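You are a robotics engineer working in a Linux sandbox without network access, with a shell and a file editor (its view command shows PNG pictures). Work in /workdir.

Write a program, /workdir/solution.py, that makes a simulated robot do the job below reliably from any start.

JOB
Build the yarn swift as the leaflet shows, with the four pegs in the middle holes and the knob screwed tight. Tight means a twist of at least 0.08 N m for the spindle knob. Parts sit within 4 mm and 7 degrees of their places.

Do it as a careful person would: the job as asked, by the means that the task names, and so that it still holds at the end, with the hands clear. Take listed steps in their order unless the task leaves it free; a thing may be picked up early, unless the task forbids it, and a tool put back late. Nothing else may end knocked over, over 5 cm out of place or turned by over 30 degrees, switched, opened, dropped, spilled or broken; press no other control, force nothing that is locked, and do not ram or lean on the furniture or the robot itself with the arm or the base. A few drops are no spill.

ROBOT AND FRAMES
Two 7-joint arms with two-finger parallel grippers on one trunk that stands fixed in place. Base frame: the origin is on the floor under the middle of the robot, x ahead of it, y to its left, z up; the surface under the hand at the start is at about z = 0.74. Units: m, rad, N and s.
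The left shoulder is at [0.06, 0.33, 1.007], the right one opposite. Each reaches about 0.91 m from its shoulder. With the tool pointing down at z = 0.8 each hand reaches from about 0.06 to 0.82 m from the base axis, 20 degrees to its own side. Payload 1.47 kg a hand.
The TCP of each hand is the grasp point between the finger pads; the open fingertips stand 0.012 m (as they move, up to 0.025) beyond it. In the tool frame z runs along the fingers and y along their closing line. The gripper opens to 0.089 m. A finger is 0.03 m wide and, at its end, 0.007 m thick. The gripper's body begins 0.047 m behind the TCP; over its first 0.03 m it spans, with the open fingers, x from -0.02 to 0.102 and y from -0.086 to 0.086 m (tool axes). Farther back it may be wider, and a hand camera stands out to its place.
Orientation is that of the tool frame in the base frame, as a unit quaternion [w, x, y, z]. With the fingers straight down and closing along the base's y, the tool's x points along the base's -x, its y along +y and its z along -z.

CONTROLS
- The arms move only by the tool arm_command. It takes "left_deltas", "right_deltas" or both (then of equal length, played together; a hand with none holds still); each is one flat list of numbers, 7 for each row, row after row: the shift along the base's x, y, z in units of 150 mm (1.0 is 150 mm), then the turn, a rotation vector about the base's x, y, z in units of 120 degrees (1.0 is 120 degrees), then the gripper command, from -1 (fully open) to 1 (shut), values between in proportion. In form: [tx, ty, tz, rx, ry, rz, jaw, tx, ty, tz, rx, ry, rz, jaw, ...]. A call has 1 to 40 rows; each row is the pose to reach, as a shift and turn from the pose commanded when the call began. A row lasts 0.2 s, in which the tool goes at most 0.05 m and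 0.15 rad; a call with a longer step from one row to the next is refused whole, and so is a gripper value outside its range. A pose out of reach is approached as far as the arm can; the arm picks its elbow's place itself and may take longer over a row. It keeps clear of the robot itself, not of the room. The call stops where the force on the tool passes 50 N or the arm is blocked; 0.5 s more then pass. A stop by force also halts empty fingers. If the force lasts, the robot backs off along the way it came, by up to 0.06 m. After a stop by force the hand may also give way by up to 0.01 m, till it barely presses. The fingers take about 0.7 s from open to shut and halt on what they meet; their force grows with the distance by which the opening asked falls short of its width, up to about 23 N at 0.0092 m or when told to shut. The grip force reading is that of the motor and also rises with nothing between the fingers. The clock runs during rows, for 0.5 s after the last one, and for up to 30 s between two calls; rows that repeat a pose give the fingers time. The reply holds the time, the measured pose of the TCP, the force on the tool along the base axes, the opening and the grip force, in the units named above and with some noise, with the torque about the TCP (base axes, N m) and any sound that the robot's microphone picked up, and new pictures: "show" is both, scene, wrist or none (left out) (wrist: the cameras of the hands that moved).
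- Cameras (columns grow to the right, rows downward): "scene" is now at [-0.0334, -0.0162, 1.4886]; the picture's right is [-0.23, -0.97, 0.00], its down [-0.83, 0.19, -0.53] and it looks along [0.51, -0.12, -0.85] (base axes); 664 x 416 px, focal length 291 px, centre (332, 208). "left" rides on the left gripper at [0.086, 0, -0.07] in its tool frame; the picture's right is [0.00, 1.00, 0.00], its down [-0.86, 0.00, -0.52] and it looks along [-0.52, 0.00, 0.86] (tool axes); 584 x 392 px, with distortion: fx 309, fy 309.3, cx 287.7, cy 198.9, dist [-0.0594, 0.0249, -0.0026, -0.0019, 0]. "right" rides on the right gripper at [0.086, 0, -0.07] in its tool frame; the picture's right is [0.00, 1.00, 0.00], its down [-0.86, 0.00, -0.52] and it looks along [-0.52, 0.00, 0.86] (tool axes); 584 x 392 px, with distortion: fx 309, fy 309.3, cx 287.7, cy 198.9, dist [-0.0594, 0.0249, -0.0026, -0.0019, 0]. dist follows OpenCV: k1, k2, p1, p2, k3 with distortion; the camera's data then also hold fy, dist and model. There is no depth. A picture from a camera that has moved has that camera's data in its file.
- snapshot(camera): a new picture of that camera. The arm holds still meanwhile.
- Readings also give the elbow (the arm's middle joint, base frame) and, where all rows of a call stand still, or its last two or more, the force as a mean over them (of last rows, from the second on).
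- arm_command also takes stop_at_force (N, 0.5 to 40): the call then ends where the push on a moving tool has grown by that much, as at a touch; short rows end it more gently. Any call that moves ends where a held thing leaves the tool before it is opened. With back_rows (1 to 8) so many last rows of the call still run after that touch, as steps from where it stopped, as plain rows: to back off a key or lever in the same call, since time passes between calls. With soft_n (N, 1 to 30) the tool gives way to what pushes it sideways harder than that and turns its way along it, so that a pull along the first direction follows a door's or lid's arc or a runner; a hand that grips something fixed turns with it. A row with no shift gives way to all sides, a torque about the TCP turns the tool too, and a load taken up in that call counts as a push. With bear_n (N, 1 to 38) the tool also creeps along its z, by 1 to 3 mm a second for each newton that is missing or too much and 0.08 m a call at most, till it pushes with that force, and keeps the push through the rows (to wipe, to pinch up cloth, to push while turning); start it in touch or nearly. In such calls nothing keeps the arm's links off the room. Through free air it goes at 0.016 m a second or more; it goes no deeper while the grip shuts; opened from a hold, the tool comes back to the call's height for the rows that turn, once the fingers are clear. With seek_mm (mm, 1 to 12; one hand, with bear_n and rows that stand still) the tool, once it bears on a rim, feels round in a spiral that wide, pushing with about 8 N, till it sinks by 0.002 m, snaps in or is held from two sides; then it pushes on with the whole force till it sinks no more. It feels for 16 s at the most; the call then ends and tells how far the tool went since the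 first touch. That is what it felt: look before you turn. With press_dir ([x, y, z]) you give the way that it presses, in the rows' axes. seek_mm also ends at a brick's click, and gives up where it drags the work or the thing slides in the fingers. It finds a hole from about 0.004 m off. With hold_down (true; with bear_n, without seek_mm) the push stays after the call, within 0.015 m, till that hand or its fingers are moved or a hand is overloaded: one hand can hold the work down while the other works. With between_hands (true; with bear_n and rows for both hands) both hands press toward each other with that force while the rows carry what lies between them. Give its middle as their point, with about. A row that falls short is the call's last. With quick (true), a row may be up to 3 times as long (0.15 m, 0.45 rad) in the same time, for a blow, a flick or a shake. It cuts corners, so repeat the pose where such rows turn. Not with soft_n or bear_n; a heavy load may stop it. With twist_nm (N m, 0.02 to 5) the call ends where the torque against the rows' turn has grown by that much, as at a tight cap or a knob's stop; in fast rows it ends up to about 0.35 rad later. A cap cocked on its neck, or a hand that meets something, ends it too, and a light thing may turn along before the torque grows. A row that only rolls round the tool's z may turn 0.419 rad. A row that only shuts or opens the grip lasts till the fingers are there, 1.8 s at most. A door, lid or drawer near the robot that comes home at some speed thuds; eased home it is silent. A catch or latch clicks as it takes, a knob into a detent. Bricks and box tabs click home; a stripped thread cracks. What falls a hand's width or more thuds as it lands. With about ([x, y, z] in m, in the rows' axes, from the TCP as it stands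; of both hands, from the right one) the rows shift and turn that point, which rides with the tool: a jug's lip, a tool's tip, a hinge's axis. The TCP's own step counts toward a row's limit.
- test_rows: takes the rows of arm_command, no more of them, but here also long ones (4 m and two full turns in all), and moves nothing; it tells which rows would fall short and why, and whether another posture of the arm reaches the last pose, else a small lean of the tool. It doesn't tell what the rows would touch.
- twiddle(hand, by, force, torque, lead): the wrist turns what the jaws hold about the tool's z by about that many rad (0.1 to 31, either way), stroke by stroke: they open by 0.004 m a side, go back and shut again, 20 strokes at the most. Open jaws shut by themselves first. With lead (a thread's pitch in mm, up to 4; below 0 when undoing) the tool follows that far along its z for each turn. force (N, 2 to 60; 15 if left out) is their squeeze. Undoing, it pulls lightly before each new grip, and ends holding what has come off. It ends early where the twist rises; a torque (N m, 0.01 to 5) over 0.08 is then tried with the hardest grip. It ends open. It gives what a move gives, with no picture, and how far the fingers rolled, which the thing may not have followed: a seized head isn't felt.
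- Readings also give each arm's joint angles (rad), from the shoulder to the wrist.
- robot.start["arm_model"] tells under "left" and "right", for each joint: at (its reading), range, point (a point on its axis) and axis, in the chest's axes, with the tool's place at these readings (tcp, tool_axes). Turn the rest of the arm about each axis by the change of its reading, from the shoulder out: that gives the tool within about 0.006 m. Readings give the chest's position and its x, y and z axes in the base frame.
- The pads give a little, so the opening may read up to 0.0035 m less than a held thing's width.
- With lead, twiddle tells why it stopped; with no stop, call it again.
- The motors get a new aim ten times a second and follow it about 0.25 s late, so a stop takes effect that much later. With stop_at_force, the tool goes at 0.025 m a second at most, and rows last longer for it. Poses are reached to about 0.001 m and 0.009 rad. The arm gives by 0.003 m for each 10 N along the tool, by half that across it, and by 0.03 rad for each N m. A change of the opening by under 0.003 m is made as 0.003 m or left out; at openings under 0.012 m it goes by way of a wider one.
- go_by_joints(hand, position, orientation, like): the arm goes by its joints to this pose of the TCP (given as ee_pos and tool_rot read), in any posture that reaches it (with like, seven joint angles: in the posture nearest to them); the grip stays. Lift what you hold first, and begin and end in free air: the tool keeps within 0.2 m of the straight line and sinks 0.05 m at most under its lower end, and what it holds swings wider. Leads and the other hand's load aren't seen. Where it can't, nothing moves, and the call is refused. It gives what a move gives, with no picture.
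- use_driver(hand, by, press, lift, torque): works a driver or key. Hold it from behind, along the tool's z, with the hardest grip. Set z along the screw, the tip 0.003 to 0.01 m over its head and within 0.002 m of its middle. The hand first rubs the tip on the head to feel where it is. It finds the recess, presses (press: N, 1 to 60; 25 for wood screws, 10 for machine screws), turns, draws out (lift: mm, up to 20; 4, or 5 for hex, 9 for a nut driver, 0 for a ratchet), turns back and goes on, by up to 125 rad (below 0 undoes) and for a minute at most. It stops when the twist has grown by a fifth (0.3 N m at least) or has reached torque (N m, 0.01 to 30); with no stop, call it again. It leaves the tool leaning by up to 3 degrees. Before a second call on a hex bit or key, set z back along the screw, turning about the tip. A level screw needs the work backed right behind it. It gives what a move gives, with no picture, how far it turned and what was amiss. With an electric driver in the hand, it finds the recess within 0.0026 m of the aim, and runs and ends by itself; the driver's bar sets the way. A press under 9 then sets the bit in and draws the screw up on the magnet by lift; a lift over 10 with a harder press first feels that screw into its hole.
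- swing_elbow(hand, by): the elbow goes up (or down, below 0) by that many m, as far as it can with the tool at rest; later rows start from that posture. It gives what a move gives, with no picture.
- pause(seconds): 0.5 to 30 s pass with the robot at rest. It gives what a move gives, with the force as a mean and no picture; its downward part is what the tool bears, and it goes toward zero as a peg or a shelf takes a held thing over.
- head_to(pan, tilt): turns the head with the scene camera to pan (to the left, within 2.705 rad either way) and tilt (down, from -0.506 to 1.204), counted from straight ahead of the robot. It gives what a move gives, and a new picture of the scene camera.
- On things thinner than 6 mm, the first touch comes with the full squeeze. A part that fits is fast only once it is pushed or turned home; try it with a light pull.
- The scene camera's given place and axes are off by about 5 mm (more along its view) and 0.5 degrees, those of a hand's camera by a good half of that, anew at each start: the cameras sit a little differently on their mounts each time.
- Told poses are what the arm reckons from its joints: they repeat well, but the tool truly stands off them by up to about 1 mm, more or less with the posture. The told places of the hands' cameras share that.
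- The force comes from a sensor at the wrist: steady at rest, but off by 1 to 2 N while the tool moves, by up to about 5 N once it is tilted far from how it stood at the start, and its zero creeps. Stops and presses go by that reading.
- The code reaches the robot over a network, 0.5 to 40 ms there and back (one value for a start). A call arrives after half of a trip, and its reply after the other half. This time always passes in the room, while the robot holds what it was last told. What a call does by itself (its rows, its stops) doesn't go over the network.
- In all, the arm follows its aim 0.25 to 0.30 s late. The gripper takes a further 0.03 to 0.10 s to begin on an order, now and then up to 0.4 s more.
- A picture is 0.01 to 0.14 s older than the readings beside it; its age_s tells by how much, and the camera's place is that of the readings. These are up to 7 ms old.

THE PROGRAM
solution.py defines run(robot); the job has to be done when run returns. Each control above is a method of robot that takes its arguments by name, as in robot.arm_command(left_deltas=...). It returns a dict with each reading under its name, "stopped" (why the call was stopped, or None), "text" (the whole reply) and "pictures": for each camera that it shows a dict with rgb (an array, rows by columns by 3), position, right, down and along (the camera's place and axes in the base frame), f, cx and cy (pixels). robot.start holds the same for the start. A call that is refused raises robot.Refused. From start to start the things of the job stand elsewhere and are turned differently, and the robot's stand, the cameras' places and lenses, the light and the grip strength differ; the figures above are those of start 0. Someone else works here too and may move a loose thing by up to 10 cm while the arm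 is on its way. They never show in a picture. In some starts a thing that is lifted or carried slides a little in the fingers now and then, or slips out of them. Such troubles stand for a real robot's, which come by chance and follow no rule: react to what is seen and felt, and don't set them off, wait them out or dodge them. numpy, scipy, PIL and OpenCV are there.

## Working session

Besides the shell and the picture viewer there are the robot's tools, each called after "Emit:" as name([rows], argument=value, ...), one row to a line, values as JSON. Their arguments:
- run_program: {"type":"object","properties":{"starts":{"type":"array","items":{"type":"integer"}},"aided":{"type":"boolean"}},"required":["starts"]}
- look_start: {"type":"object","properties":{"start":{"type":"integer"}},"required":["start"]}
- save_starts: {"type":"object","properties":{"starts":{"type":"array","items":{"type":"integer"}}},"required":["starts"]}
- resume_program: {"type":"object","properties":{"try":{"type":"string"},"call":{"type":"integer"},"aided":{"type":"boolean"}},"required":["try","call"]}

Start 0 reads:
clock: 0.0
left_ee_pos: [0.4617, -0.0343, 0.9924]
left_tool_rot: [0.0, 0.0, 1.0, 0.0]
left_contact_force: [0.0, 0.0, 0.0]
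left_ft_torque: [0.0, 0.0, 0.0]
left_opening: 0.0888
left_grip_force: 0.1
left_joint angles: [0.627, 0.23, 0.124, 1.682, -0.03, 1.23, -2.384]
left_elbow: [0.1509, 0.2558, 1.28]
right_ee_pos: [0.3653, -0.4763, 1.0905]
right_tool_rot: [0.001, -0.001, 1.0, 0.0]
right_contact_force: [0.0, 0.0, 0.0]
right_ft_torque: [0.0, 0.0, 0.0]
right_opening: 0.0888
right_grip_force: 0.0
right_joint angles: [-1.117, -0.553, 0.485, 2.126, 0.25, 1.517, 2.433]
right_elbow: [0.0321, -0.216, 1.281]
chest position: [0.0, -0.0, 1.0071]
chest axes: [[1.0, 0.0004, 0.0], [-0.0004, 1.0, 0.0], [0.0, 0.0, 1.0]]
head pan, tilt: [-0.232, 1.018]
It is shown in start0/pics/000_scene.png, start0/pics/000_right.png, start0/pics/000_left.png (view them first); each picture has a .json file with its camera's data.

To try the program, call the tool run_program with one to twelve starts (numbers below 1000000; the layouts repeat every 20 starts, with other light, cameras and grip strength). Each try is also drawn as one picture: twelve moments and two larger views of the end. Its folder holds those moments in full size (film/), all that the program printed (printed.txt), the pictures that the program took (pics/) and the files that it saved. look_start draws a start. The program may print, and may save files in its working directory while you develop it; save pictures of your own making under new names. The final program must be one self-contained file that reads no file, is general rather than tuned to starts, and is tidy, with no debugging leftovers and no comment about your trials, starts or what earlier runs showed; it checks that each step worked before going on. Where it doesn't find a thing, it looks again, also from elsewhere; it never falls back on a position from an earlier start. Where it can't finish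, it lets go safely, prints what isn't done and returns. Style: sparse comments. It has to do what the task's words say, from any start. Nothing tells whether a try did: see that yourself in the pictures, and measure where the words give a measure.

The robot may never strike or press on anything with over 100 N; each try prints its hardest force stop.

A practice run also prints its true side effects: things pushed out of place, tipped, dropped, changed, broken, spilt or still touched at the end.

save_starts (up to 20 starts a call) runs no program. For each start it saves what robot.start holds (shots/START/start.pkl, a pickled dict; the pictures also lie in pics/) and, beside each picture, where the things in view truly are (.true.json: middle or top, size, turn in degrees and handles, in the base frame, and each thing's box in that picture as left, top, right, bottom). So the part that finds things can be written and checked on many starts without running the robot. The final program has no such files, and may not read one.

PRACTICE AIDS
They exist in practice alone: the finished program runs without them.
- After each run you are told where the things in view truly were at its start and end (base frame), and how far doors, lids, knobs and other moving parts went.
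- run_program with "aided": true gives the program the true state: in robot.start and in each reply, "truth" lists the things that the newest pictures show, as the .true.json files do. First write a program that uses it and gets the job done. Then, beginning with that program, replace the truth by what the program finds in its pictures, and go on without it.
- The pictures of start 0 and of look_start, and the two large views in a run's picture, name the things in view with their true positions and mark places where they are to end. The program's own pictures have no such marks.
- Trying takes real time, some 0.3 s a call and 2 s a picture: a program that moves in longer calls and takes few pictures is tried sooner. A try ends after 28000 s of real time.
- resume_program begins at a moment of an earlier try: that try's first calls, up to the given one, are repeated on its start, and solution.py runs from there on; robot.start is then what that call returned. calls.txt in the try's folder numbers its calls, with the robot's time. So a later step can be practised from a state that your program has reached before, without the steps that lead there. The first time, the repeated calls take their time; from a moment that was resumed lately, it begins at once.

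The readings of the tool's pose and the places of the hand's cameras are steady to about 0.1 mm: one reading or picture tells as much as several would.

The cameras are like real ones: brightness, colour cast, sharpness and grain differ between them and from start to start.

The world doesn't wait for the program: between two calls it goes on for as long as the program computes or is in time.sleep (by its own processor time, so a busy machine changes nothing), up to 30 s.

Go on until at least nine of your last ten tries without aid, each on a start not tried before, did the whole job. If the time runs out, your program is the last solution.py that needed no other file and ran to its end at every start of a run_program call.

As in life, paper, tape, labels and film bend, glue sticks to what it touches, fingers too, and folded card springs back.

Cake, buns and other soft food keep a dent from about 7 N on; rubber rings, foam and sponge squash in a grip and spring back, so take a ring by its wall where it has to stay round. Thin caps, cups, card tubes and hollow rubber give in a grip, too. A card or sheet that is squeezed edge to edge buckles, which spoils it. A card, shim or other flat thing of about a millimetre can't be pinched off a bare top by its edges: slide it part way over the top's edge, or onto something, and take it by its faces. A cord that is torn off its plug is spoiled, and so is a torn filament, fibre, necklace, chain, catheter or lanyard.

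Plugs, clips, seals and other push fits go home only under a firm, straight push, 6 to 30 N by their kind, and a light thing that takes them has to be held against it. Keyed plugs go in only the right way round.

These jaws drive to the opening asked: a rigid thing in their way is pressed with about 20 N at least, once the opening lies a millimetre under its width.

```bash
cd /workdir; ls -laR . | head -50; cat start0/pics/*.json; nproc; free -g; python3 -c "import cv2, scipy, numpy; print(cv2.__version__, scipy.__version__, numpy.__version__)"; pip list 2>/dev/null
```

```text
.:
total 16
drwxr-xr-x  4 agent agent 4096 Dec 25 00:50 .
drwxr-xr-x 22 root  root  4096 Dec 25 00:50 ..
drwxr-xr-x  2 agent agent 4096 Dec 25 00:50 pics
drwxr-xr-x  3 agent agent 4096 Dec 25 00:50 start0

./pics:
total 8
drwxr-xr-x 2 agent agent 4096 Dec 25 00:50 .
drwxr-xr-x 4 agent agent 4096 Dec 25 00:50 ..

./start0:
total 12
drwxr-xr-x 3 agent agent 4096 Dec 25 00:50 .
drwxr-xr-x 4 agent agent 4096 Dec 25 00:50 ..
drwxr-xr-x 2 agent agent 4096 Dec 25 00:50 pics

./start0/pics:
total 1040
drwxr-xr-x 2 agent agent   4096 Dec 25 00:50 .
drwxr-xr-x 3 agent agent   4096 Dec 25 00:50 ..
-rw-r--r-- 1 agent agent    277 Jan  1  1970 000_left.json
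-rw-r--r-- 1 agent agent 319316 Jan  1  1970 000_left.png
-rw-r--r-- 1 agent agent    276 Jan  1  1970 000_right.json
-rw-r--r-- 1 agent agent 357014 Jan  1  1970 000_right.png
-rw-r--r-- 1 agent agent    199 Jan  1  1970 000_scene.json
-rw-r--r-- 1 agent agent 362306 Jan  1  1970 000_scene.png
{"position": [0.3752, -0.0342, 1.0621], "right": [-0.0008, 1.0, -0.0018], "down": [0.8561, 0.0015, 0.5168], "along": [0.5168, -0.0011, -0.8561], "f": 309.0, "cx": 287.7, "cy": 198.9, "fy": 309.3, "dist": [-0.0594, 0.0249, -0.0026, -0.0019, 0], "model": "radial", "age_s": 0.04}{"position": [0.279, -0.4771, 1.1606], "right": [-0.001, 1.0, -0.0013], "down": [0.8555, 0.0015, 0.5178], "along": [0.5178, -0.0007, -0.8555], "f": 309.0, "cx": 287.7, "cy": 198.9, "fy": 309.3, "dist": [-0.0594, 0.0249, -0.0026, -0.0019, 0], "model": "radial", "age_s": 0.045}{"position": [-0.0334, -0.0162, 1.4886], "right": [-0.229, -0.9734, 0.0], "down": [-0.828, 0.1948, -0.5259], "along": [0.5119, -0.1204, -0.8506], "f": 290.7, "cx": 332.0, "cy": 208.0, "age_s": 0.028}2
               total        used        free      shared  buff/cache   available
Mem:               3           0           3           0           0           3
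Swap:              0           0           0
4.12.0 1.16.1 2.3.5
```

View /workdir/start0/pics/000_scene.png

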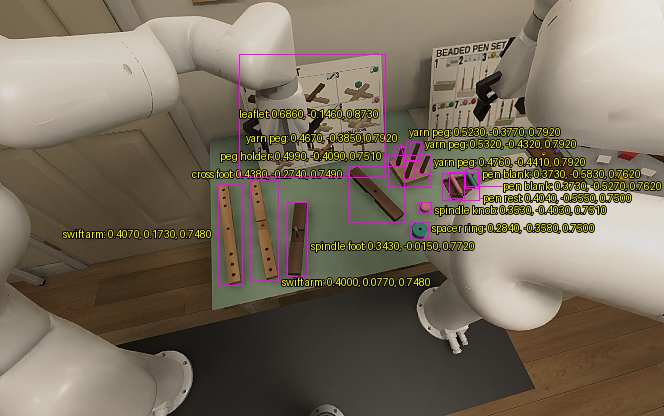

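View /workdir/start0/pics/000_right.png

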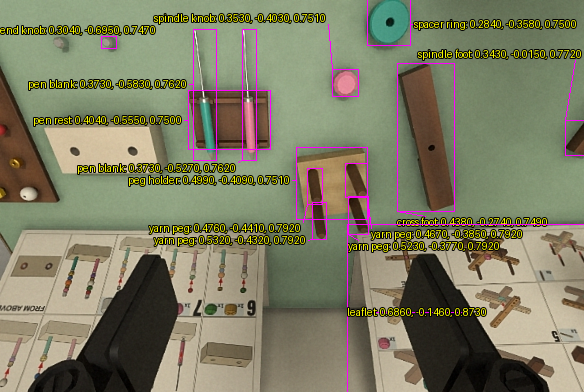

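View /workdir/start0/pics/000_left.png

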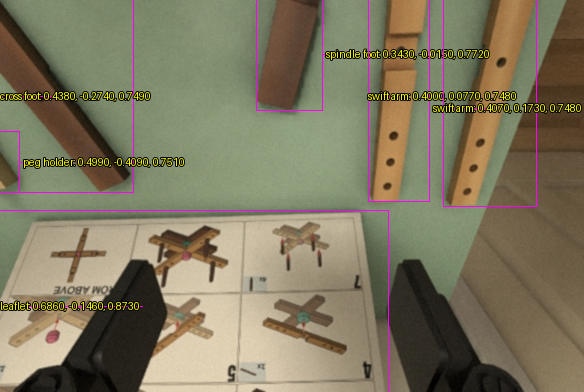

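Emit:
save_starts(starts=[0,1,2,3,4,5,6,7,8,9,10,11,12,13,14,15,16,17,18,19])

```text
shots/0: start.pkl, pics/000_scene.true.json, pics/000_right.true.json, pics/000_left.true.json
shots/1: start.pkl, 
shots/2: start.pkl, pics/000_scene.true.json, pics/000_right.true.json, pics/000_left.true.json
shots/3: start.pkl, 
shots/4: start.pkl, 
shots/5: start.pkl, pics/000_scene.true.json, pics/000_right.true.json, pics/000_left.true.json
shots/6: start.pkl, pics/000_scene.true.json, pics/000_right.true.json, pics/000_left.true.json
shots/7: start.pkl, 
shots/8: start.pkl, pics/000_scene.true.json, pics/000_right.true.json, pics/000_left.true.json
shots/9: start.pkl, pics/000_scene.true.json, pics/000_right.true.json, pics/000_left.true.json
shots/10: start.pkl, 
shots/11: start.pkl, 
shots/12: start.pkl, 
shots/13: start.pkl, 
shots/14: start.pkl, 
shots/15: start.pkl, 
shots/16: start.pkl, 
shots/17: start.pkl, 
shots/18: start.pkl, pics/000_scene.true.json, pics/000_right.true.json, pics/000_left.true.json
shots/19: start.pkl, 
```

```bash
cd /workdir; ls -R shots | head -60; cat shots/0/pics/000_scene.true.json; echo; python3 -c "
import pickle
d=pickle.load(open('shots/0/start.pkl','rb'))
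for k,v in d.items():
    if k=='pictures':
        for c,p in v.items(): print(c,{a:(b.shape if hasattr(b,'shape') and a=='rgb' else b) for a,b in p.items()})
    else: print(k,repr(v))
"
```

```text
shots:
0
1
10
11
12
13
14
15
16
17
18
19
2
3
4
5
6
7
8
9

shots/0:
pics
start.pkl

shots/0/pics:
000_left.json
000_left.png
000_left.true.json
000_right.json
000_right.png
000_right.true.json
000_scene.json
000_scene.png
000_scene.true.json

shots/1:
pics
start.pkl

shots/1/pics:
000_left.json
000_left.png
000_right.json
000_right.png
000_scene.json
000_scene.png

shots/10:
pics
start.pkl

shots/10/pics:
000_left.json
000_left.png
000_right.json
000_right.png
000_scene.json
000_scene.png
{"time_s": 0.0, "things": [{"name": "spindle foot", "centre": [0.343, -0.015, 0.772], "size": [0.22, 0.036, 0.064], "yaw": -15.0, "tilt": 0, "foot_top_z": [0.74, 0.804], "box": [287, 202, 307, 276]}, {"name": "cross foot", "centre": [0.438, -0.274, 0.749], "size": [0.22, 0.036, 0.018], "yaw": 23.0, "tilt": 180, "foot_top_z": [0.74, 0.758], "box": [349, 166, 404, 222]}, {"name": "spacer ring", "centre": [0.284, -0.358, 0.75], "size": [0.048, 0.048, 0.02], "yaw": -82.0, "tilt": 0, "foot_top_z": [0.74, 0.76], "box": [411, 222, 428, 239]}, {"name": "swift arm", "centre": [0.4, 0.077, 0.748], "size": [0.32, 0.03, 0.016], "yaw": 3.0, "tilt": 0, "foot_top_z": [0.74, 0.756], "box": [250, 180, 278, 280]}, {"name": "swift arm", "centre": [0.407, 0.173, 0.748], "size": [0.32, 0.03, 0.016], "yaw": 3.0, "tilt": 180, "foot_top_z": [0.74, 0.756], "box": [218, 184, 242, 285]}, {"name": "yarn peg", "centre": [0.467, -0.385, 0.792], "size": [0.016, 0.016, 0.09], "yaw": -81.0, "tilt": 0, "foot_top_z": [0.747, 0.837], "box": [404, 160, 414, 179]}, {"name": "yarn peg", "centre": [0.476, -0.441, 0.792], "size":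 [0.016, 0.016, 0.09], "yaw": -81.0, "tilt": 0, "foot_top_z": [0.747, 0.837], "box": [419, 155, 430, 174]}, {"name": "yarn peg", "centre": [0.523, -0.377, 0.792], "size": [0.016, 0.016, 0.09], "yaw": -81.0, "tilt": 0, "foot_top_z": [0.747, 0.837], "box": [395, 147, 405, 166]}, {"name": "yarn peg", "centre": [0.532, -0.432, 0.792], "size": [0.016, 0.016, 0.09], "yaw": -81.0, "tilt": 0, "foot_top_z": [0.747, 0.837], "box": [410, 142, 421, 161]}, {"name": "spindle knob", "centre": [0.353, -0.403, 0.751], "size": [0.031, 0.031, 0.022], "yaw": 127.0, "tilt": 0, "foot_top_z": [0.74, 0.762], "box": [419, 202, 431, 213]}, {"name": "leaflet", "centre": [0.686, -0.146, 0.873], "size": [0.42, 0.193, 0.265], "yaw": -88.0, "tilt": 0, "foot_top_z": [0.74, 1.005], "box": [239, 54, 385, 177]}, {"name": "pen blank", "centre": [0.373, -0.527, 0.762], "size": [0.012, 0.012, 0.163], "yaw": -90.0, "tilt": 90, "foot_top_z": [0.754, 0.77], "box": [449, 172, 464, 198]}, {"name": "pen blank", "centre": [0.373, -0.583, 0.762], "size": [0.012, 0.012, 0.163], "yaw": -90.0, "tilt": 90, "foot_top_z": [0.754, 0.77], "box": [465, 169, 478, 188]}, {"name": "pen rest", "centre": [0.404, -0.555, 0.75], "size": [0.104, 0.08, 0.021], "yaw": -90.0, "tilt": 0, "foot_top_z": [0.74, 0.761], "box": [442, 173, 479, 200]}, {"name": "peg holder", "centre": [0.499, -0.409, 0.751], "size": [0.096, 0.096, 0.022], "yaw": -81.0, "tilt": 0, "foot_top_z": [0.74, 0.762], "box": [388, 155, 430, 187]}, {"name": "end knob", "centre": [0.304, -0.695, 0.747], "size": [0.013, 0.013, 0.014], "yaw": -90.0, "tilt": 0, "foot_top_z": [0.74, 0.754]}]}
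stopped None
text 'clock: 0.0\nleft_ee_pos: [0.4617, -0.0343, 0.9924]\nleft_tool_rot: [0.0, 0.0, 1.0, 0.0]\nleft_contact_force: [0.0, 0.0, 0.0]\nleft_ft_torque: [0.0, 0.0, 0.0]\nleft_opening: 0.0888\nleft_grip_force: 0.1\nleft_joint angles: [0.627, 0.23, 0.124, 1.682, -0.03, 1.23, -2.384]\nleft_elbow: [0.1509, 0.2558, 1.28]\nright_ee_pos: [0.3653, -0.4763, 1.0905]\nright_tool_rot: [0.001, -0.001, 1.0, 0.0]\nright_contact_force: [0.0, 0.0, 0.0]\nright_ft_torque: [0.0, 0.0, 0.0]\nright_opening: 0.0888\nright_grip_force: 0.0\nright_joint angles: [-1.117, -0.553, 0.485, 2.126, 0.25, 1.517, 2.433]\nright_elbow: [0.0321, -0.216, 1.281]\nchest position: [0.0, -0.0, 1.0071]\nchest axes: [[1.0, 0.0004, 0.0], [-0.0004, 1.0, 0.0], [0.0, 0.0, 1.0]]\nhead pan, tilt: [-0.232, 1.018]'
clock 0.0
left_ee_pos [0.4617, -0.0343, 0.9924]
left_tool_rot [0.0, 0.0, 1.0, 0.0]
left_contact_force [0.0, 0.0, 0.0]
left_ft_torque [0.0, 0.0, 0.0]
left_opening 0.0888
left_grip_force 0.1
left_joint angles [0.627, 0.23, 0.124, 1.682, -0.03, 1.23, -2.384]
left_elbow [0.1509, 0.2558, 1.28]
right_ee_pos [0.3653, -0.4763, 1.0905]
right_tool_rot [0.001, -0.001, 1.0, 0.0]
right_contact_force [0.0, 0.0, 0.0]
right_ft_torque [0.0, 0.0, 0.0]
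right_opening 0.0888
right_grip_force 0.0
right_joint angles [-1.117, -0.553, 0.485, 2.126, 0.25, 1.517, 2.433]
right_elbow [0.0321, -0.216, 1.281]
chest position [0.0, -0.0, 1.0071]
chest axes [[1.0, 0.0004, 0.0], [-0.0004, 1.0, 0.0], [0.0, 0.0, 1.0]]
head pan, tilt [-0.232, 1.018]
scene {'position': array([-0.0334, -0.0162,  1.4886]), 'right': array([-0.229 , -0.9734,  0.    ]), 'down': array([-0.828 ,  0.1948, -0.5259]), 'along': array([ 0.5119, -0.1204, -0.8506]), 'f': 290.7, 'cx': 332.0, 'cy': 208.0, 'age_s': 0.028, 'rgb': (416, 664, 3)}
right {'position': array([ 0.279 , -0.4771,  1.1606]), 'right': array([-0.001 ,  1.    , -0.0013]), 'down': array([0.8555, 0.0015, 0.5178]), 'along': array([ 5.178e-01, -7.000e-04, -8.555e-01]), 'f': 309.0, 'cx': 287.7, 'cy': 198.9, 'fy': 309.3, 'dist': array([-0.0594,  0.0249, -0.0026, -0.0019,  0.    ]), 'model': 'radial', 'age_s': 0.045, 'rgb': (392, 584, 3)}
left {'position': array([ 0.3752, -0.0342,  1.0621]), 'right': array([-8.0e-04,  1.0e+00, -1.8e-03]), 'down': array([0.8561, 0.0015, 0.5168]), 'along': array([ 0.5168, -0.0011, -0.8561]), 'f': 309.0, 'cx': 287.7, 'cy': 198.9, 'fy': 309.3, 'dist': array([-0.0594,  0.0249, -0.0026, -0.0019,  0.    ]), 'model': 'radial', 'age_s': 0.04, 'rgb': (392, 584, 3)}
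arm_model {'left': {'at': [0.62727, 0.22969, 0.12374, 1.68302, -0.03002, 1.23028, -2.38342], 'range': [[-3.05433, 3.05433], [-2.02458, 2.05949], [-3.05433, 3.05433], [-0.05236, 3.15905], [-3.05433, 3.05433], [-1.65806, 3.10669], [-3.05433, 3.05433]], 'point': [[0.06, 0.33, 0.0], [0.06, 0.33, 0.0], [0.114, 0.2909, 0.2853], [0.1513, 0.2558, 0.2734], [0.4062, 0.0178, 0.2322], [0.4062, 0.0178, 0.2322], [0.4614, -0.0344, 0.1352]], 'axis': [[0.0, 0.0, -1.0], [0.5869, 0.8097, 0.0], [-0.1843, 0.1336, -0.9737], [0.6797, 0.7329, -0.0281], [-0.6848, 0.6479, 0.3336], [0.6873, 0.7264, 0.0002], [-0.0004, 0.0002, 1.0]], 'slides': [False, False, False, False, False, False, False], 'tcp': [0.4615, -0.0344, -0.0145], 'tool_axes': [[-1.0, -0.0005, -0.0004], [-0.0005, 1.0, -0.0002], [0.0004, -0.0002, -1.0]]}, 'right': {'at': [-1.11666, -0.55327, 0.48538, 2.12616, 0.24941, 1.51599, 2.43247], 'range': [[-3.05433, 3.05433], [-2.02458, 2.05949], [-3.05433, 3.05433], [-0.05236, 3.15905], [-3.05433, 3.05433], [-1.65806, 3.10669], [-3.05433, 3.05433]], 'point': [[0.06, -0.33, 0.0], [0.06, -0.33, 0.0], [-0.0075, -0.1916, 0.2493], [0.0318, -0.2164, 0.2737], [0.307, -0.4271, 0.3303], [0.307, -0.4271, 0.3303], [0.3648, -0.4765, 0.2334]], 'axis': [[0.0, 0.0, 1.0], [0.8987, 0.4387, 0.0], [-0.2305, 0.4723, 0.8508], [0.6207, 0.7447, -0.2452], [0.7583, -0.6497, -0.0536], [0.6507, 0.7594, 0.0012], [0.0017, 0.0002, -1.0]], 'slides': [False, False, False, False, False, False, False], 'tcp': [0.3651, -0.4765, 0.0836], 'tool_axes': [[-1.0, -0.0007, -0.0017], [-0.0007, 1.0, 0.0002], [0.0017, 0.0002, -1.0]]}}
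```

```bash
cd /workdir; cat > mont.py <<'E'
import sys,cv2,numpy as np
def mont(files,out,cols=2,scale=1.0,crop=None):
    ims=[]
    for f in files:
        im=cv2.imread(f)
        if crop: im=im[crop[1]:crop[3],crop[0]:crop[2]]
        im=cv2.resize(im,None,fx=scale,fy=scale,interpolation=cv2.INTER_CUBIC if scale>1 else cv2.INTER_AREA)
        cv2.putText(im,f[-28:],(3,12),0,0.4,(0,255,255),1)
        ims.append(im)
    h=max(i.shape[0] for i in ims);w=max(i.shape[1] for i in ims)
    rows=(len(ims)+cols-1)//cols
    M=np.zeros((rows*h,cols*w,3),np.uint8)
    for k,i in enumerate(ims): M[k//cols*h:k//cols*h+i.shape[0],k%cols*w:k%cols*w+i.shape[1]]=i
    cv2.imwrite(out,M)
if __name__=='__main__':
    mont(sys.argv[4:],sys.argv[1],int(sys.argv[2]),float(sys.argv[3]))
E
mkdir -p v; python3 mont.py v/a.png 3 1 shots/{0,1,2,3,4,5,6,7,8}/pics/000_scene.png;python3 mont.py v/b.png 3 1 shots/{9,10,11,12,13,14,15,16,17,18,19}/pics/000_scene.png
for s in 0 2 5 6 8 9 18; do echo $s; python3 -c "
import json
d={}
for c in ['scene','left','right']:
  for t in json.load(open('shots/$s/pics/000_%s.true.json'%c))['things']: d[(t['name'],tuple(t['centre']))]=t
for t in d.values(): print('  ',t['name'],t['centre'],t['size'],t['yaw'],t['tilt'],t['foot_top_z'])
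"; done
```

```text
0
   spindle foot [0.343, -0.015, 0.772] [0.22, 0.036, 0.064] -15.0 0 [0.74, 0.804]
   cross foot [0.438, -0.274, 0.749] [0.22, 0.036, 0.018] 23.0 180 [0.74, 0.758]
   spacer ring [0.284, -0.358, 0.75] [0.048, 0.048, 0.02] -82.0 0 [0.74, 0.76]
   swift arm [0.4, 0.077, 0.748] [0.32, 0.03, 0.016] 3.0 0 [0.74, 0.756]
   swift arm [0.407, 0.173, 0.748] [0.32, 0.03, 0.016] 3.0 180 [0.74, 0.756]
   yarn peg [0.467, -0.385, 0.792] [0.016, 0.016, 0.09] -81.0 0 [0.747, 0.837]
   yarn peg [0.476, -0.441, 0.792] [0.016, 0.016, 0.09] -81.0 0 [0.747, 0.837]
   yarn peg [0.523, -0.377, 0.792] [0.016, 0.016, 0.09] -81.0 0 [0.747, 0.837]
   yarn peg [0.532, -0.432, 0.792] [0.016, 0.016, 0.09] -81.0 0 [0.747, 0.837]
   spindle knob [0.353, -0.403, 0.751] [0.031, 0.031, 0.022] 127.0 0 [0.74, 0.762]
   leaflet [0.686, -0.146, 0.873] [0.42, 0.193, 0.265] -88.0 0 [0.74, 1.005]
   pen blank [0.373, -0.527, 0.762] [0.012, 0.012, 0.163] -90.0 90 [0.754, 0.77]
   pen blank [0.373, -0.583, 0.762] [0.012, 0.012, 0.163] -90.0 90 [0.754, 0.77]
   pen rest [0.404, -0.555, 0.75] [0.104, 0.08, 0.021] -90.0 0 [0.74, 0.761]
   peg holder [0.499, -0.409, 0.751] [0.096, 0.096, 0.022] -81.0 0 [0.74, 0.762]
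   end knob [0.304, -0.695, 0.747] [0.013, 0.013, 0.014] -90.0 0 [0.74, 0.754]
2
   spindle foot [0.592, 0.22, 0.772] [0.22, 0.036, 0.064] 144.0 0 [0.74, 0.804]
   cross foot [0.496, -0.085, 0.749] [0.22, 0.036, 0.018] -6.0 180 [0.74, 0.758]
   spacer ring [0.546, -0.171, 0.75] [0.048, 0.048, 0.02] 118.0 0 [0.74, 0.76]
   swift arm [0.409, 0.148, 0.748] [0.32, 0.03, 0.016] 102.0 0 [0.74, 0.756]
   swift arm [0.565, 0.365, 0.748] [0.32, 0.03, 0.016] -4.0 180 [0.74, 0.756]
   yarn peg [0.645, -0.118, 0.792] [0.016, 0.016, 0.09] -91.0 0 [0.747, 0.837]
   yarn peg [0.644, -0.174, 0.792] [0.016, 0.016, 0.09] -91.0 0 [0.747, 0.837]
   yarn peg [0.701, -0.119, 0.792] [0.016, 0.016, 0.09] -91.0 0 [0.747, 0.837]
   yarn peg [0.7, -0.175, 0.792] [0.016, 0.016, 0.09] -91.0 0 [0.747, 0.837]
   spindle knob [0.424, -0.214, 0.751] [0.031, 0.031, 0.022] 85.0 0 [0.74, 0.762]
   pen blank [0.523, -0.327, 0.762] [0.012, 0.012, 0.163] -90.0 90 [0.754, 0.77]
   pen rest [0.554, -0.355, 0.75] [0.104, 0.08, 0.021] -90.0 0 [0.74, 0.761]
   pen blank [0.523, -0.383, 0.762] [0.012, 0.012, 0.163] -90.0 90 [0.754, 0.77]
   peg holder [0.672, -0.147, 0.751] [0.096, 0.096, 0.022] -91.0 0 [0.74, 0.762]
   end knob [0.454, -0.495, 0.747] [0.013, 0.013, 0.014] -90.0 0 [0.74, 0.754]
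5
   spindle foot [0.432, 0.005, 0.772] [0.22, 0.036, 0.064] 162.0 0 [0.74, 0.804]
   cross foot [0.432, -0.136, 0.749] [0.22, 0.036, 0.018] -5.0 180 [0.74, 0.758]
   spacer ring [0.475, -0.295, 0.75] [0.048, 0.048, 0.02] -103.0 0 [0.74, 0.76]
   swift arm [0.49, 0.139, 0.748] [0.32, 0.03, 0.016] 6.0 0 [0.74, 0.756]
   swift arm [0.501, 0.27, 0.748] [0.32, 0.03, 0.016] 7.0 180 [0.74, 0.756]
   yarn peg [0.56, -0.284, 0.792] [0.016, 0.016, 0.09] -79.0 0 [0.747, 0.837]
   yarn peg [0.571, -0.339, 0.792] [0.016, 0.016, 0.09] -79.0 0 [0.747, 0.837]
   yarn peg [0.615, -0.274, 0.792] [0.016, 0.016, 0.09] -79.0 0 [0.747, 0.837]
   yarn peg [0.626, -0.329, 0.792] [0.016, 0.016, 0.09] -79.0 0 [0.747, 0.837]
   spindle knob [0.342, -0.377, 0.751] [0.031, 0.031, 0.022] 57.0 0 [0.74, 0.762]
   leaflet [0.777, -0.006, 0.873] [0.42, 0.193, 0.265] -90.0 0 [0.74, 1.005]
   pen blank [0.473, -0.427, 0.762] [0.012, 0.012, 0.163] -90.0 90 [0.754, 0.77]
   peg holder [0.593, -0.307, 0.751] [0.096, 0.096, 0.022] -79.0 0 [0.74, 0.762]
   pen blank [0.473, -0.483, 0.762] [0.012, 0.012, 0.163] -90.0 90 [0.754, 0.77]
   pen rest [0.504, -0.455, 0.75] [0.104, 0.08, 0.021] -90.0 0 [0.74, 0.761]
6
   spindle foot [0.495, -0.059, 0.772] [0.22, 0.036, 0.064] -179.0 0 [0.74, 0.804]
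   cross foot [0.593, -0.264, 0.749] [0.22, 0.036, 0.018] 11.0 180 [0.74, 0.758]
   spacer ring [0.414, -0.137, 0.75] [0.048, 0.048, 0.02] 85.0 0 [0.74, 0.76]
   swift arm [0.554, 0.063, 0.748] [0.32, 0.03, 0.016] -2.0 0 [0.74, 0.756]
   swift arm [0.545, 0.15, 0.748] [0.32, 0.03, 0.016] -9.0 180 [0.74, 0.756]
   yarn peg [0.616, -0.35, 0.792] [0.016, 0.016, 0.09] -91.0 0 [0.747, 0.837]
   yarn peg [0.615, -0.406, 0.792] [0.016, 0.016, 0.09] -91.0 0 [0.747, 0.837]
   yarn peg [0.672, -0.35, 0.792] [0.016, 0.016, 0.09] -91.0 0 [0.747, 0.837]
   yarn peg [0.671, -0.406, 0.792] [0.016, 0.016, 0.09] -91.0 0 [0.747, 0.837]
   spindle knob [0.425, -0.294, 0.751] [0.031, 0.031, 0.022] -60.0 0 [0.74, 0.762]
   pen blank [0.523, -0.527, 0.762] [0.012, 0.012, 0.163] -90.0 90 [0.754, 0.77]
8
   spindle foot [0.658, -0.136, 0.772] [0.22, 0.036, 0.064] 130.0 0 [0.74, 0.804]
   cross foot [0.542, -0.291, 0.749] [0.22, 0.036, 0.018] 2.0 180 [0.74, 0.758]
   spacer ring [0.459, -0.389, 0.75] [0.048, 0.048, 0.02] -4.0 0 [0.74, 0.76]
   swift arm [0.609, 0.042, 0.748] [0.32, 0.03, 0.016] -174.0 0 [0.74, 0.756]
   swift arm [0.58, 0.148, 0.748] [0.32, 0.03, 0.016] 3.0 180 [0.74, 0.756]
   yarn peg [0.588, -0.409, 0.792] [0.016, 0.016, 0.09] -61.0 0 [0.747, 0.837]
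   yarn peg [0.615, -0.458, 0.792] [0.016, 0.016, 0.09] -61.0 0 [0.747, 0.837]
   yarn peg [0.637, -0.382, 0.792] [0.016, 0.016, 0.09] -61.0 0 [0.747, 0.837]
   yarn peg [0.664, -0.431, 0.792] [0.016, 0.016, 0.09] -61.0 0 [0.747, 0.837]
   spindle knob [0.521, -0.441, 0.751] [0.031, 0.031, 0.022] -139.0 0 [0.74, 0.762]
   pen blank [0.573, -0.527, 0.762] [0.012, 0.012, 0.163] -90.0 90 [0.754, 0.77]
   pen blank [0.573, -0.583, 0.762] [0.012, 0.012, 0.163] -90.0 90 [0.754, 0.77]
   pen rest [0.604, -0.555, 0.75] [0.104, 0.08, 0.021] -90.0 0 [0.74, 0.761]
   peg holder [0.626, -0.42, 0.751] [0.096, 0.096, 0.022] -61.0 0 [0.74, 0.762]
   end knob [0.504, -0.695, 0.747] [0.013, 0.013, 0.014] -90.0 0 [0.74, 0.754]
   end knob [0.504, -0.755, 0.747] [0.013, 0.013, 0.014] -90.0 0 [0.74, 0.754]
9
   spindle foot [0.335, 0.051, 0.772] [0.22, 0.036, 0.064] 2.0 0 [0.74, 0.804]
   cross foot [0.355, -0.236, 0.749] [0.22, 0.036, 0.018] 32.0 180 [0.74, 0.758]
   spacer ring [0.519, -0.353, 0.75] [0.048, 0.048, 0.02] -159.0 0 [0.74, 0.76]
   swift arm [0.373, 0.145, 0.748] [0.32, 0.03, 0.016] 5.0 0 [0.74, 0.756]
   swift arm [0.397, 0.226, 0.748] [0.32, 0.03, 0.016] 6.0 180 [0.74, 0.756]
   yarn peg [0.495, -0.216, 0.792] [0.016, 0.016, 0.09] -90.0 0 [0.747, 0.837]
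   yarn peg [0.496, -0.272, 0.792] [0.016, 0.016, 0.09] -90.0 0 [0.747, 0.837]
   yarn peg [0.551, -0.215, 0.792] [0.016, 0.016, 0.09] -90.0 0 [0.747, 0.837]
   yarn peg [0.552, -0.271, 0.792] [0.016, 0.016, 0.09] -90.0 0 [0.747, 0.837]
   spindle knob [0.255, -0.362, 0.751] [0.031, 0.031, 0.022] 26.0 0 [0.74, 0.762]
   leaflet [0.691, -0.001, 0.873] [0.42, 0.193, 0.265] -88.0 0 [0.74, 1.005]
   peg holder [0.523, -0.244, 0.751] [0.096, 0.096, 0.022] -90.0 0 [0.74, 0.762]
   pen blank [0.373, -0.427, 0.762] [0.012, 0.012, 0.163] -90.0 90 [0.754, 0.77]
   pen rest [0.404, -0.455, 0.75] [0.104, 0.08, 0.021] -90.0 0 [0.74, 0.761]
   pen blank [0.373, -0.483, 0.762] [0.012, 0.012, 0.163] -90.0 90 [0.754, 0.77]
18
   spindle foot [0.609, -0.076, 0.772] [0.22, 0.036, 0.064] -19.0 0 [0.74, 0.804]
   cross foot [0.641, -0.189, 0.749] [0.22, 0.036, 0.018] 0.0 180 [0.74, 0.758]
   spacer ring [0.469, -0.255, 0.75] [0.048, 0.048, 0.02] 89.0 0 [0.74, 0.76]
   swift arm [0.581, 0.119, 0.748] [0.32, 0.03, 0.016] -8.0 0 [0.74, 0.756]
   swift arm [0.592, 0.257, 0.748] [0.32, 0.03, 0.016] -13.0 180 [0.74, 0.756]
   yarn peg [0.659, -0.257, 0.792] [0.016, 0.016, 0.09] -101.0 0 [0.747, 0.837]
   yarn peg [0.648, -0.312, 0.792] [0.016, 0.016, 0.09] -101.0 0 [0.747, 0.837]
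   yarn peg [0.714, -0.269, 0.792] [0.016, 0.016, 0.09] -101.0 0 [0.747, 0.837]
   yarn peg [0.702, -0.324, 0.792] [0.016, 0.016, 0.09] -101.0 0 [0.747, 0.837]
   spindle knob [0.48, -0.374, 0.751] [0.031, 0.031, 0.022] 96.0 0 [0.74, 0.762]
   end knob [0.504, -0.655, 0.747] [0.013, 0.013, 0.014] -90.0 0 [0.74, 0.754]
   end knob [0.504, -0.595, 0.747] [0.013, 0.013, 0.014] -90.0 0 [0.74, 0.754]
```

View /workdir/v/a.png

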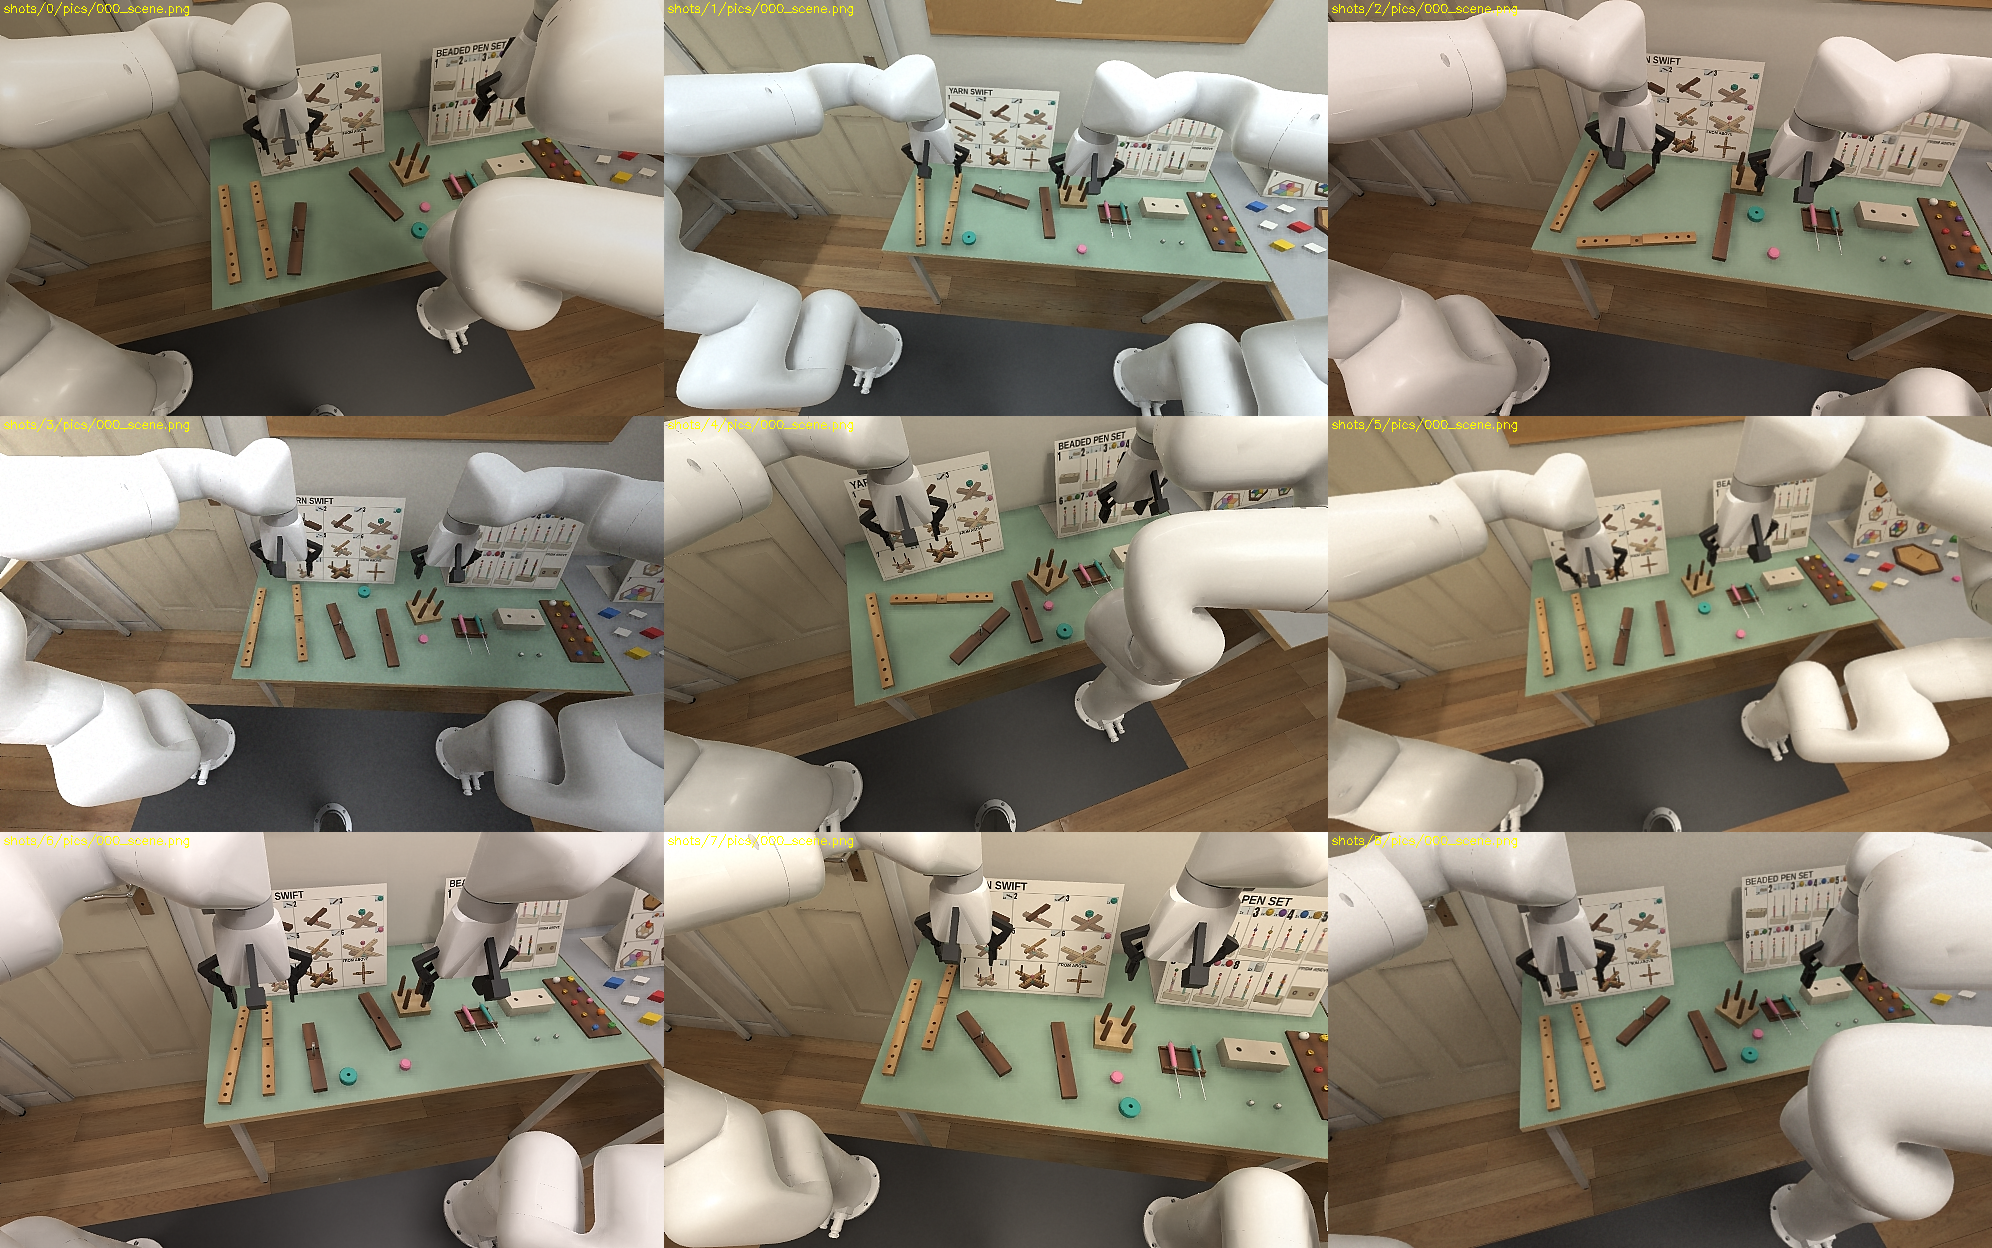

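View /workdir/v/b.png

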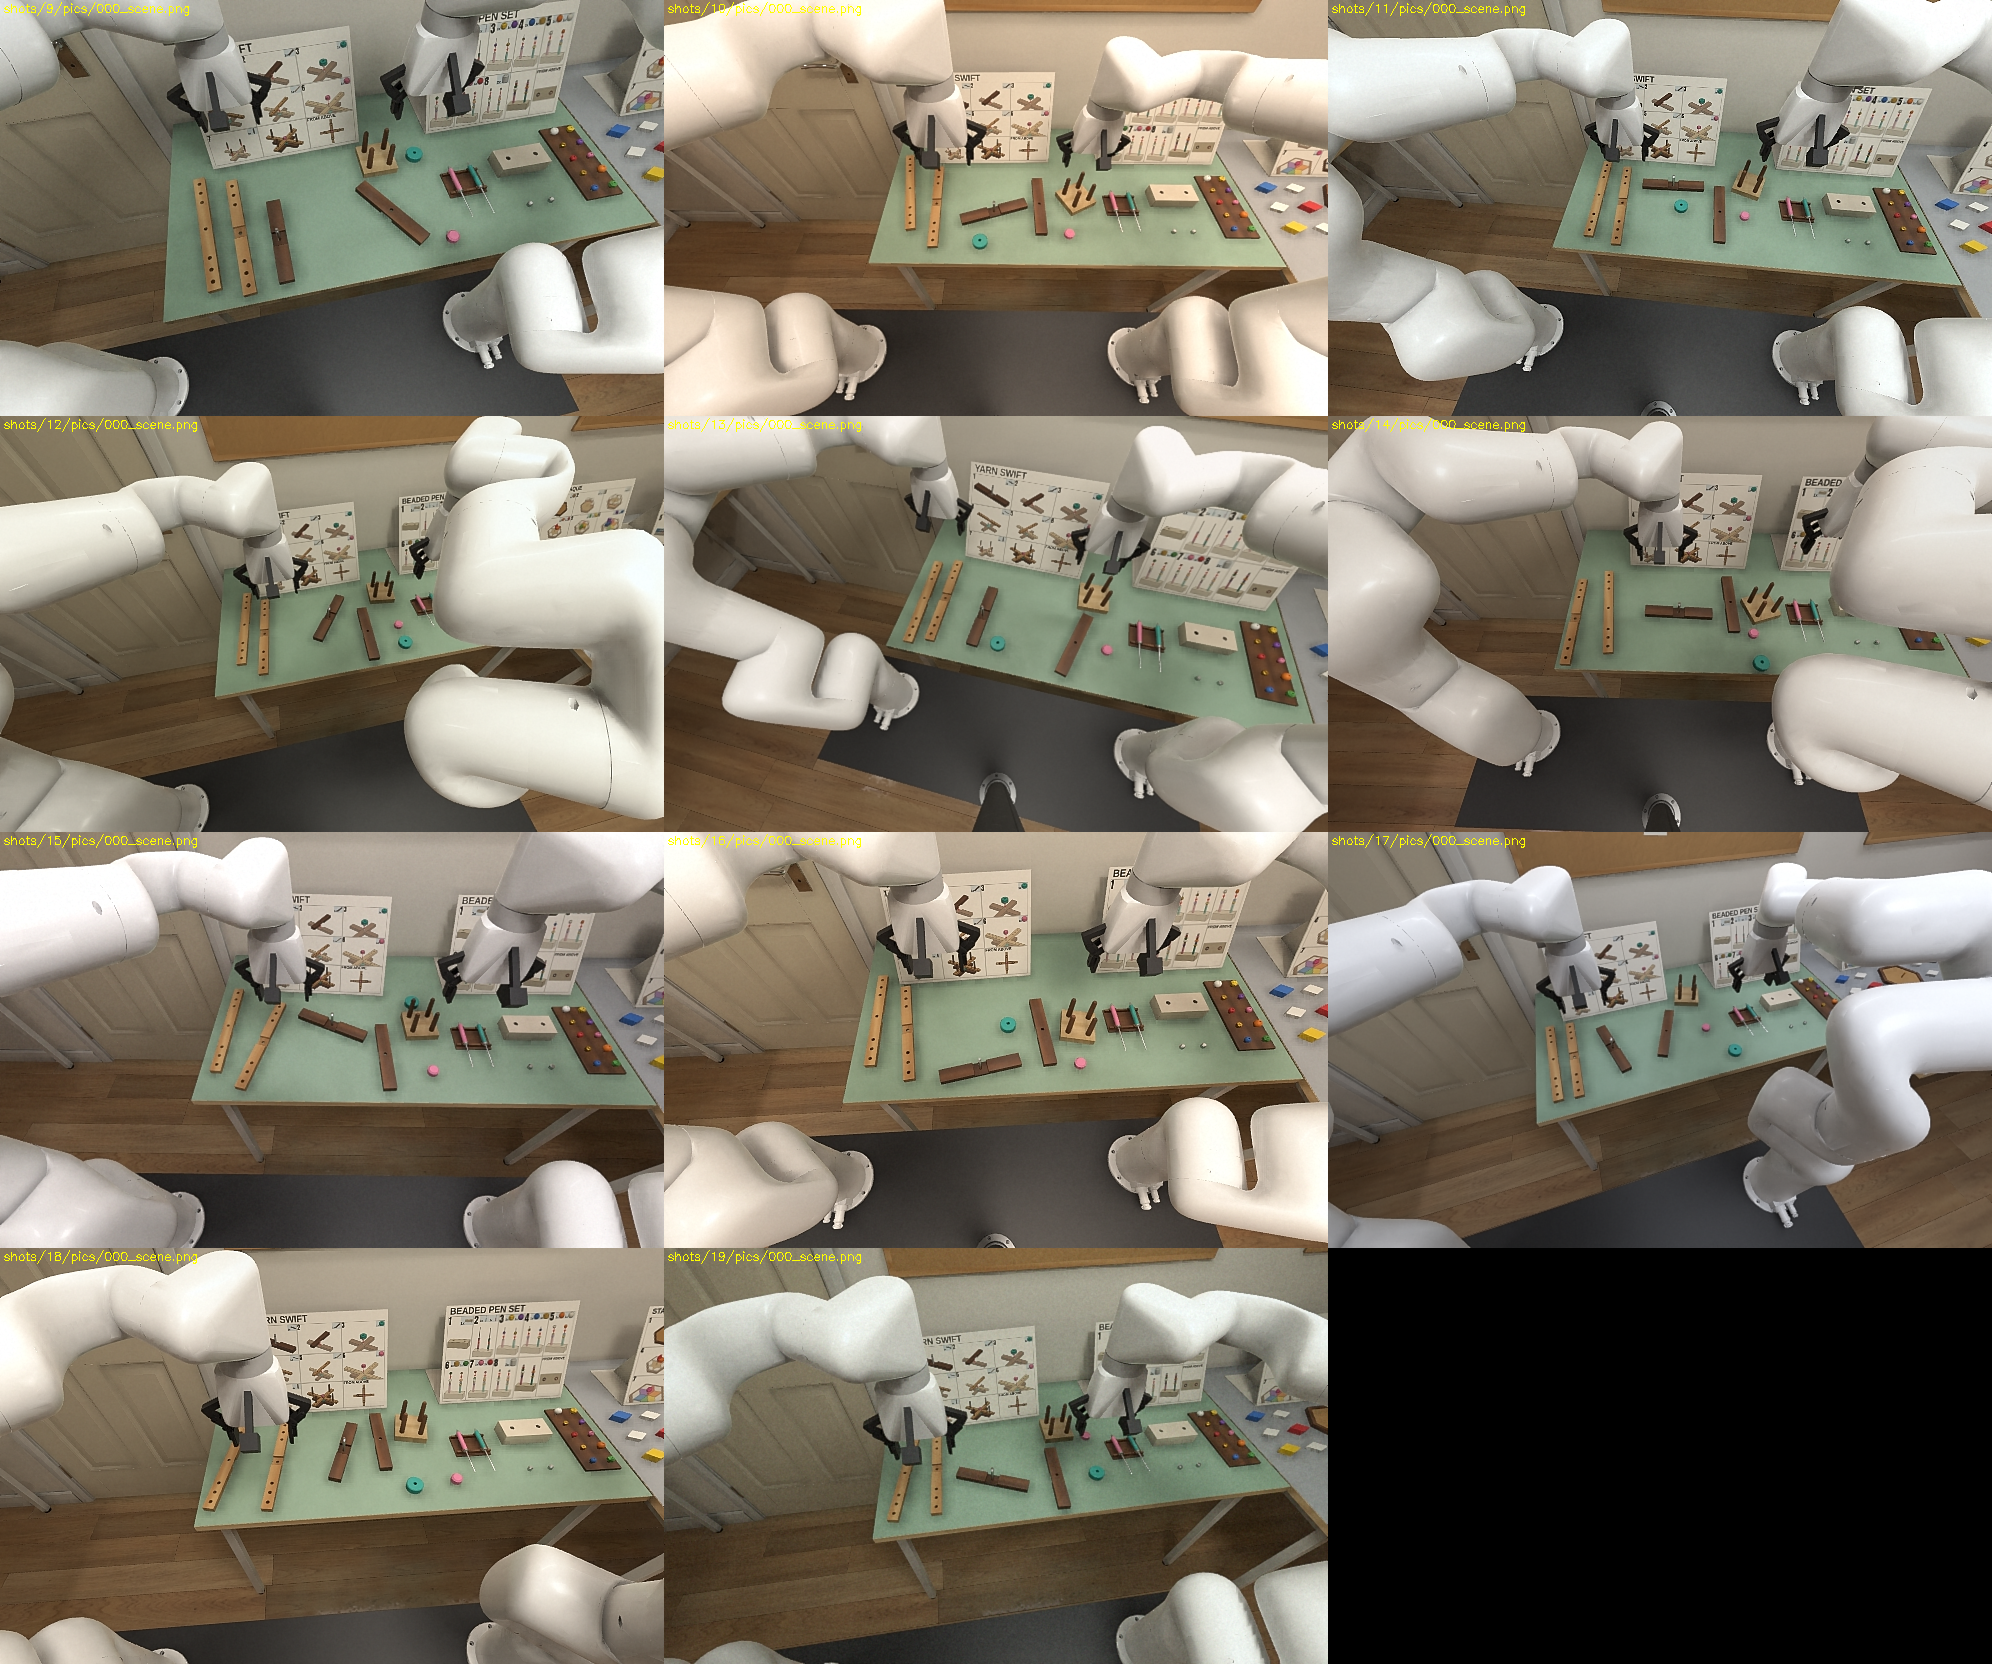

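```bash
cd /workdir; cat > base.py <<'E'
import numpy as np, cv2, pickle
from scipy.spatial.transform import Rotation as Rot

DOWN = np.diag([-1.0, 1.0, -1.0])
def rz(a): return Rot.from_euler('z', a).as_matrix()
def ry(a): return Rot.from_euler('y', a).as_matrix()
def rx(a): return Rot.from_euler('x', a).as_matrix()
def q2m(q): return Rot.from_quat([q[1], q[2], q[3], q[0]]).as_matrix()

class Hand:
    def __init__(s, robot, side):
        s.robot, s.side = robot, side
        s.r = robot.start
        s.p = np.array(s.r[side + '_ee_pos']); s.R = q2m(s.r[side + '_tool_rot']); s.jaw = -1.0
    def get(s, k): return s.r[s.side + '_' + k]
    def move(s, p=None, R=None, jaw=None, step=0.045, hold=0, **kw):
        p = s.p if p is None else np.array(p, float); R = s.R if R is None else R
        if jaw is not None: s.jaw = jaw
        d = p - s.p; w = Rot.from_matrix(R @ s.R.T).as_rotvec()
        n = int(max(1, np.ceil(np.linalg.norm(d) / step), np.ceil(np.linalg.norm(w) / 0.14)))
        rows = [list(d * t / 0.15) + list(w * t / np.radians(120)) + [s.jaw] for t in list(np.arange(1, n + 1) / n) + [1] * hold]
        s.r = s.robot.arm_command(**{s.side + '_deltas': [float(x) for r in rows for x in r]}, **kw)
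        if s.r['stopped']:
            print('STOPPED', s.r['stopped'])
            s.p = np.array(s.get('ee_pos')); s.R = q2m(s.get('tool_rot'))
        else:
            s.p, s.R = p, R
        return s.r
E
cat > e1.py <<'E'
def run(robot):
    L = Hand(robot, 'left'); Rr = Hand(robot, 'right')
    r = L.move([0.50, -0.146, 0.98], ry(-0.6) @ DOWN, show='wrist'); print(r['text']); print(r.keys())
    for y in (-0.03, -0.146, -0.26):
        r = L.move([0.60, y, 0.95], ry(-0.6) @ DOWN, show='wrist')
        r = L.move([0.56, y, 0.88], ry(-0.6) @ DOWN, show='wrist')
    L.move([0.45, -0.1, 0.98], DOWN)
    for p in ([0.343, -0.015, 0.84], [0.30, -0.015, 0.83], [0.40, 0.077, 0.80], [0.407, 0.173, 0.80], [0.31, 0.077, 0.80], [0.438, -0.274, 0.86]):
        L.move([L.p[0], L.p[1], 0.88]); L.move([p[0], p[1], 0.88]); r = L.move(p, show='wrist')
    L.move([0.3, 0.2, 1.0])
    for p in ([0.284, -0.358, 0.80], [0.353, -0.403, 0.80], [0.499, -0.409, 0.88]):
        Rr.move([Rr.p[0], Rr.p[1], 0.9]); Rr.move([p[0], p[1], 0.9]); r = Rr.move(p, show='wrist')
    print(r['text']); print(r.get('truth'))
E
cat base.py e1.py > solution.py
```

```text
(no output)
```

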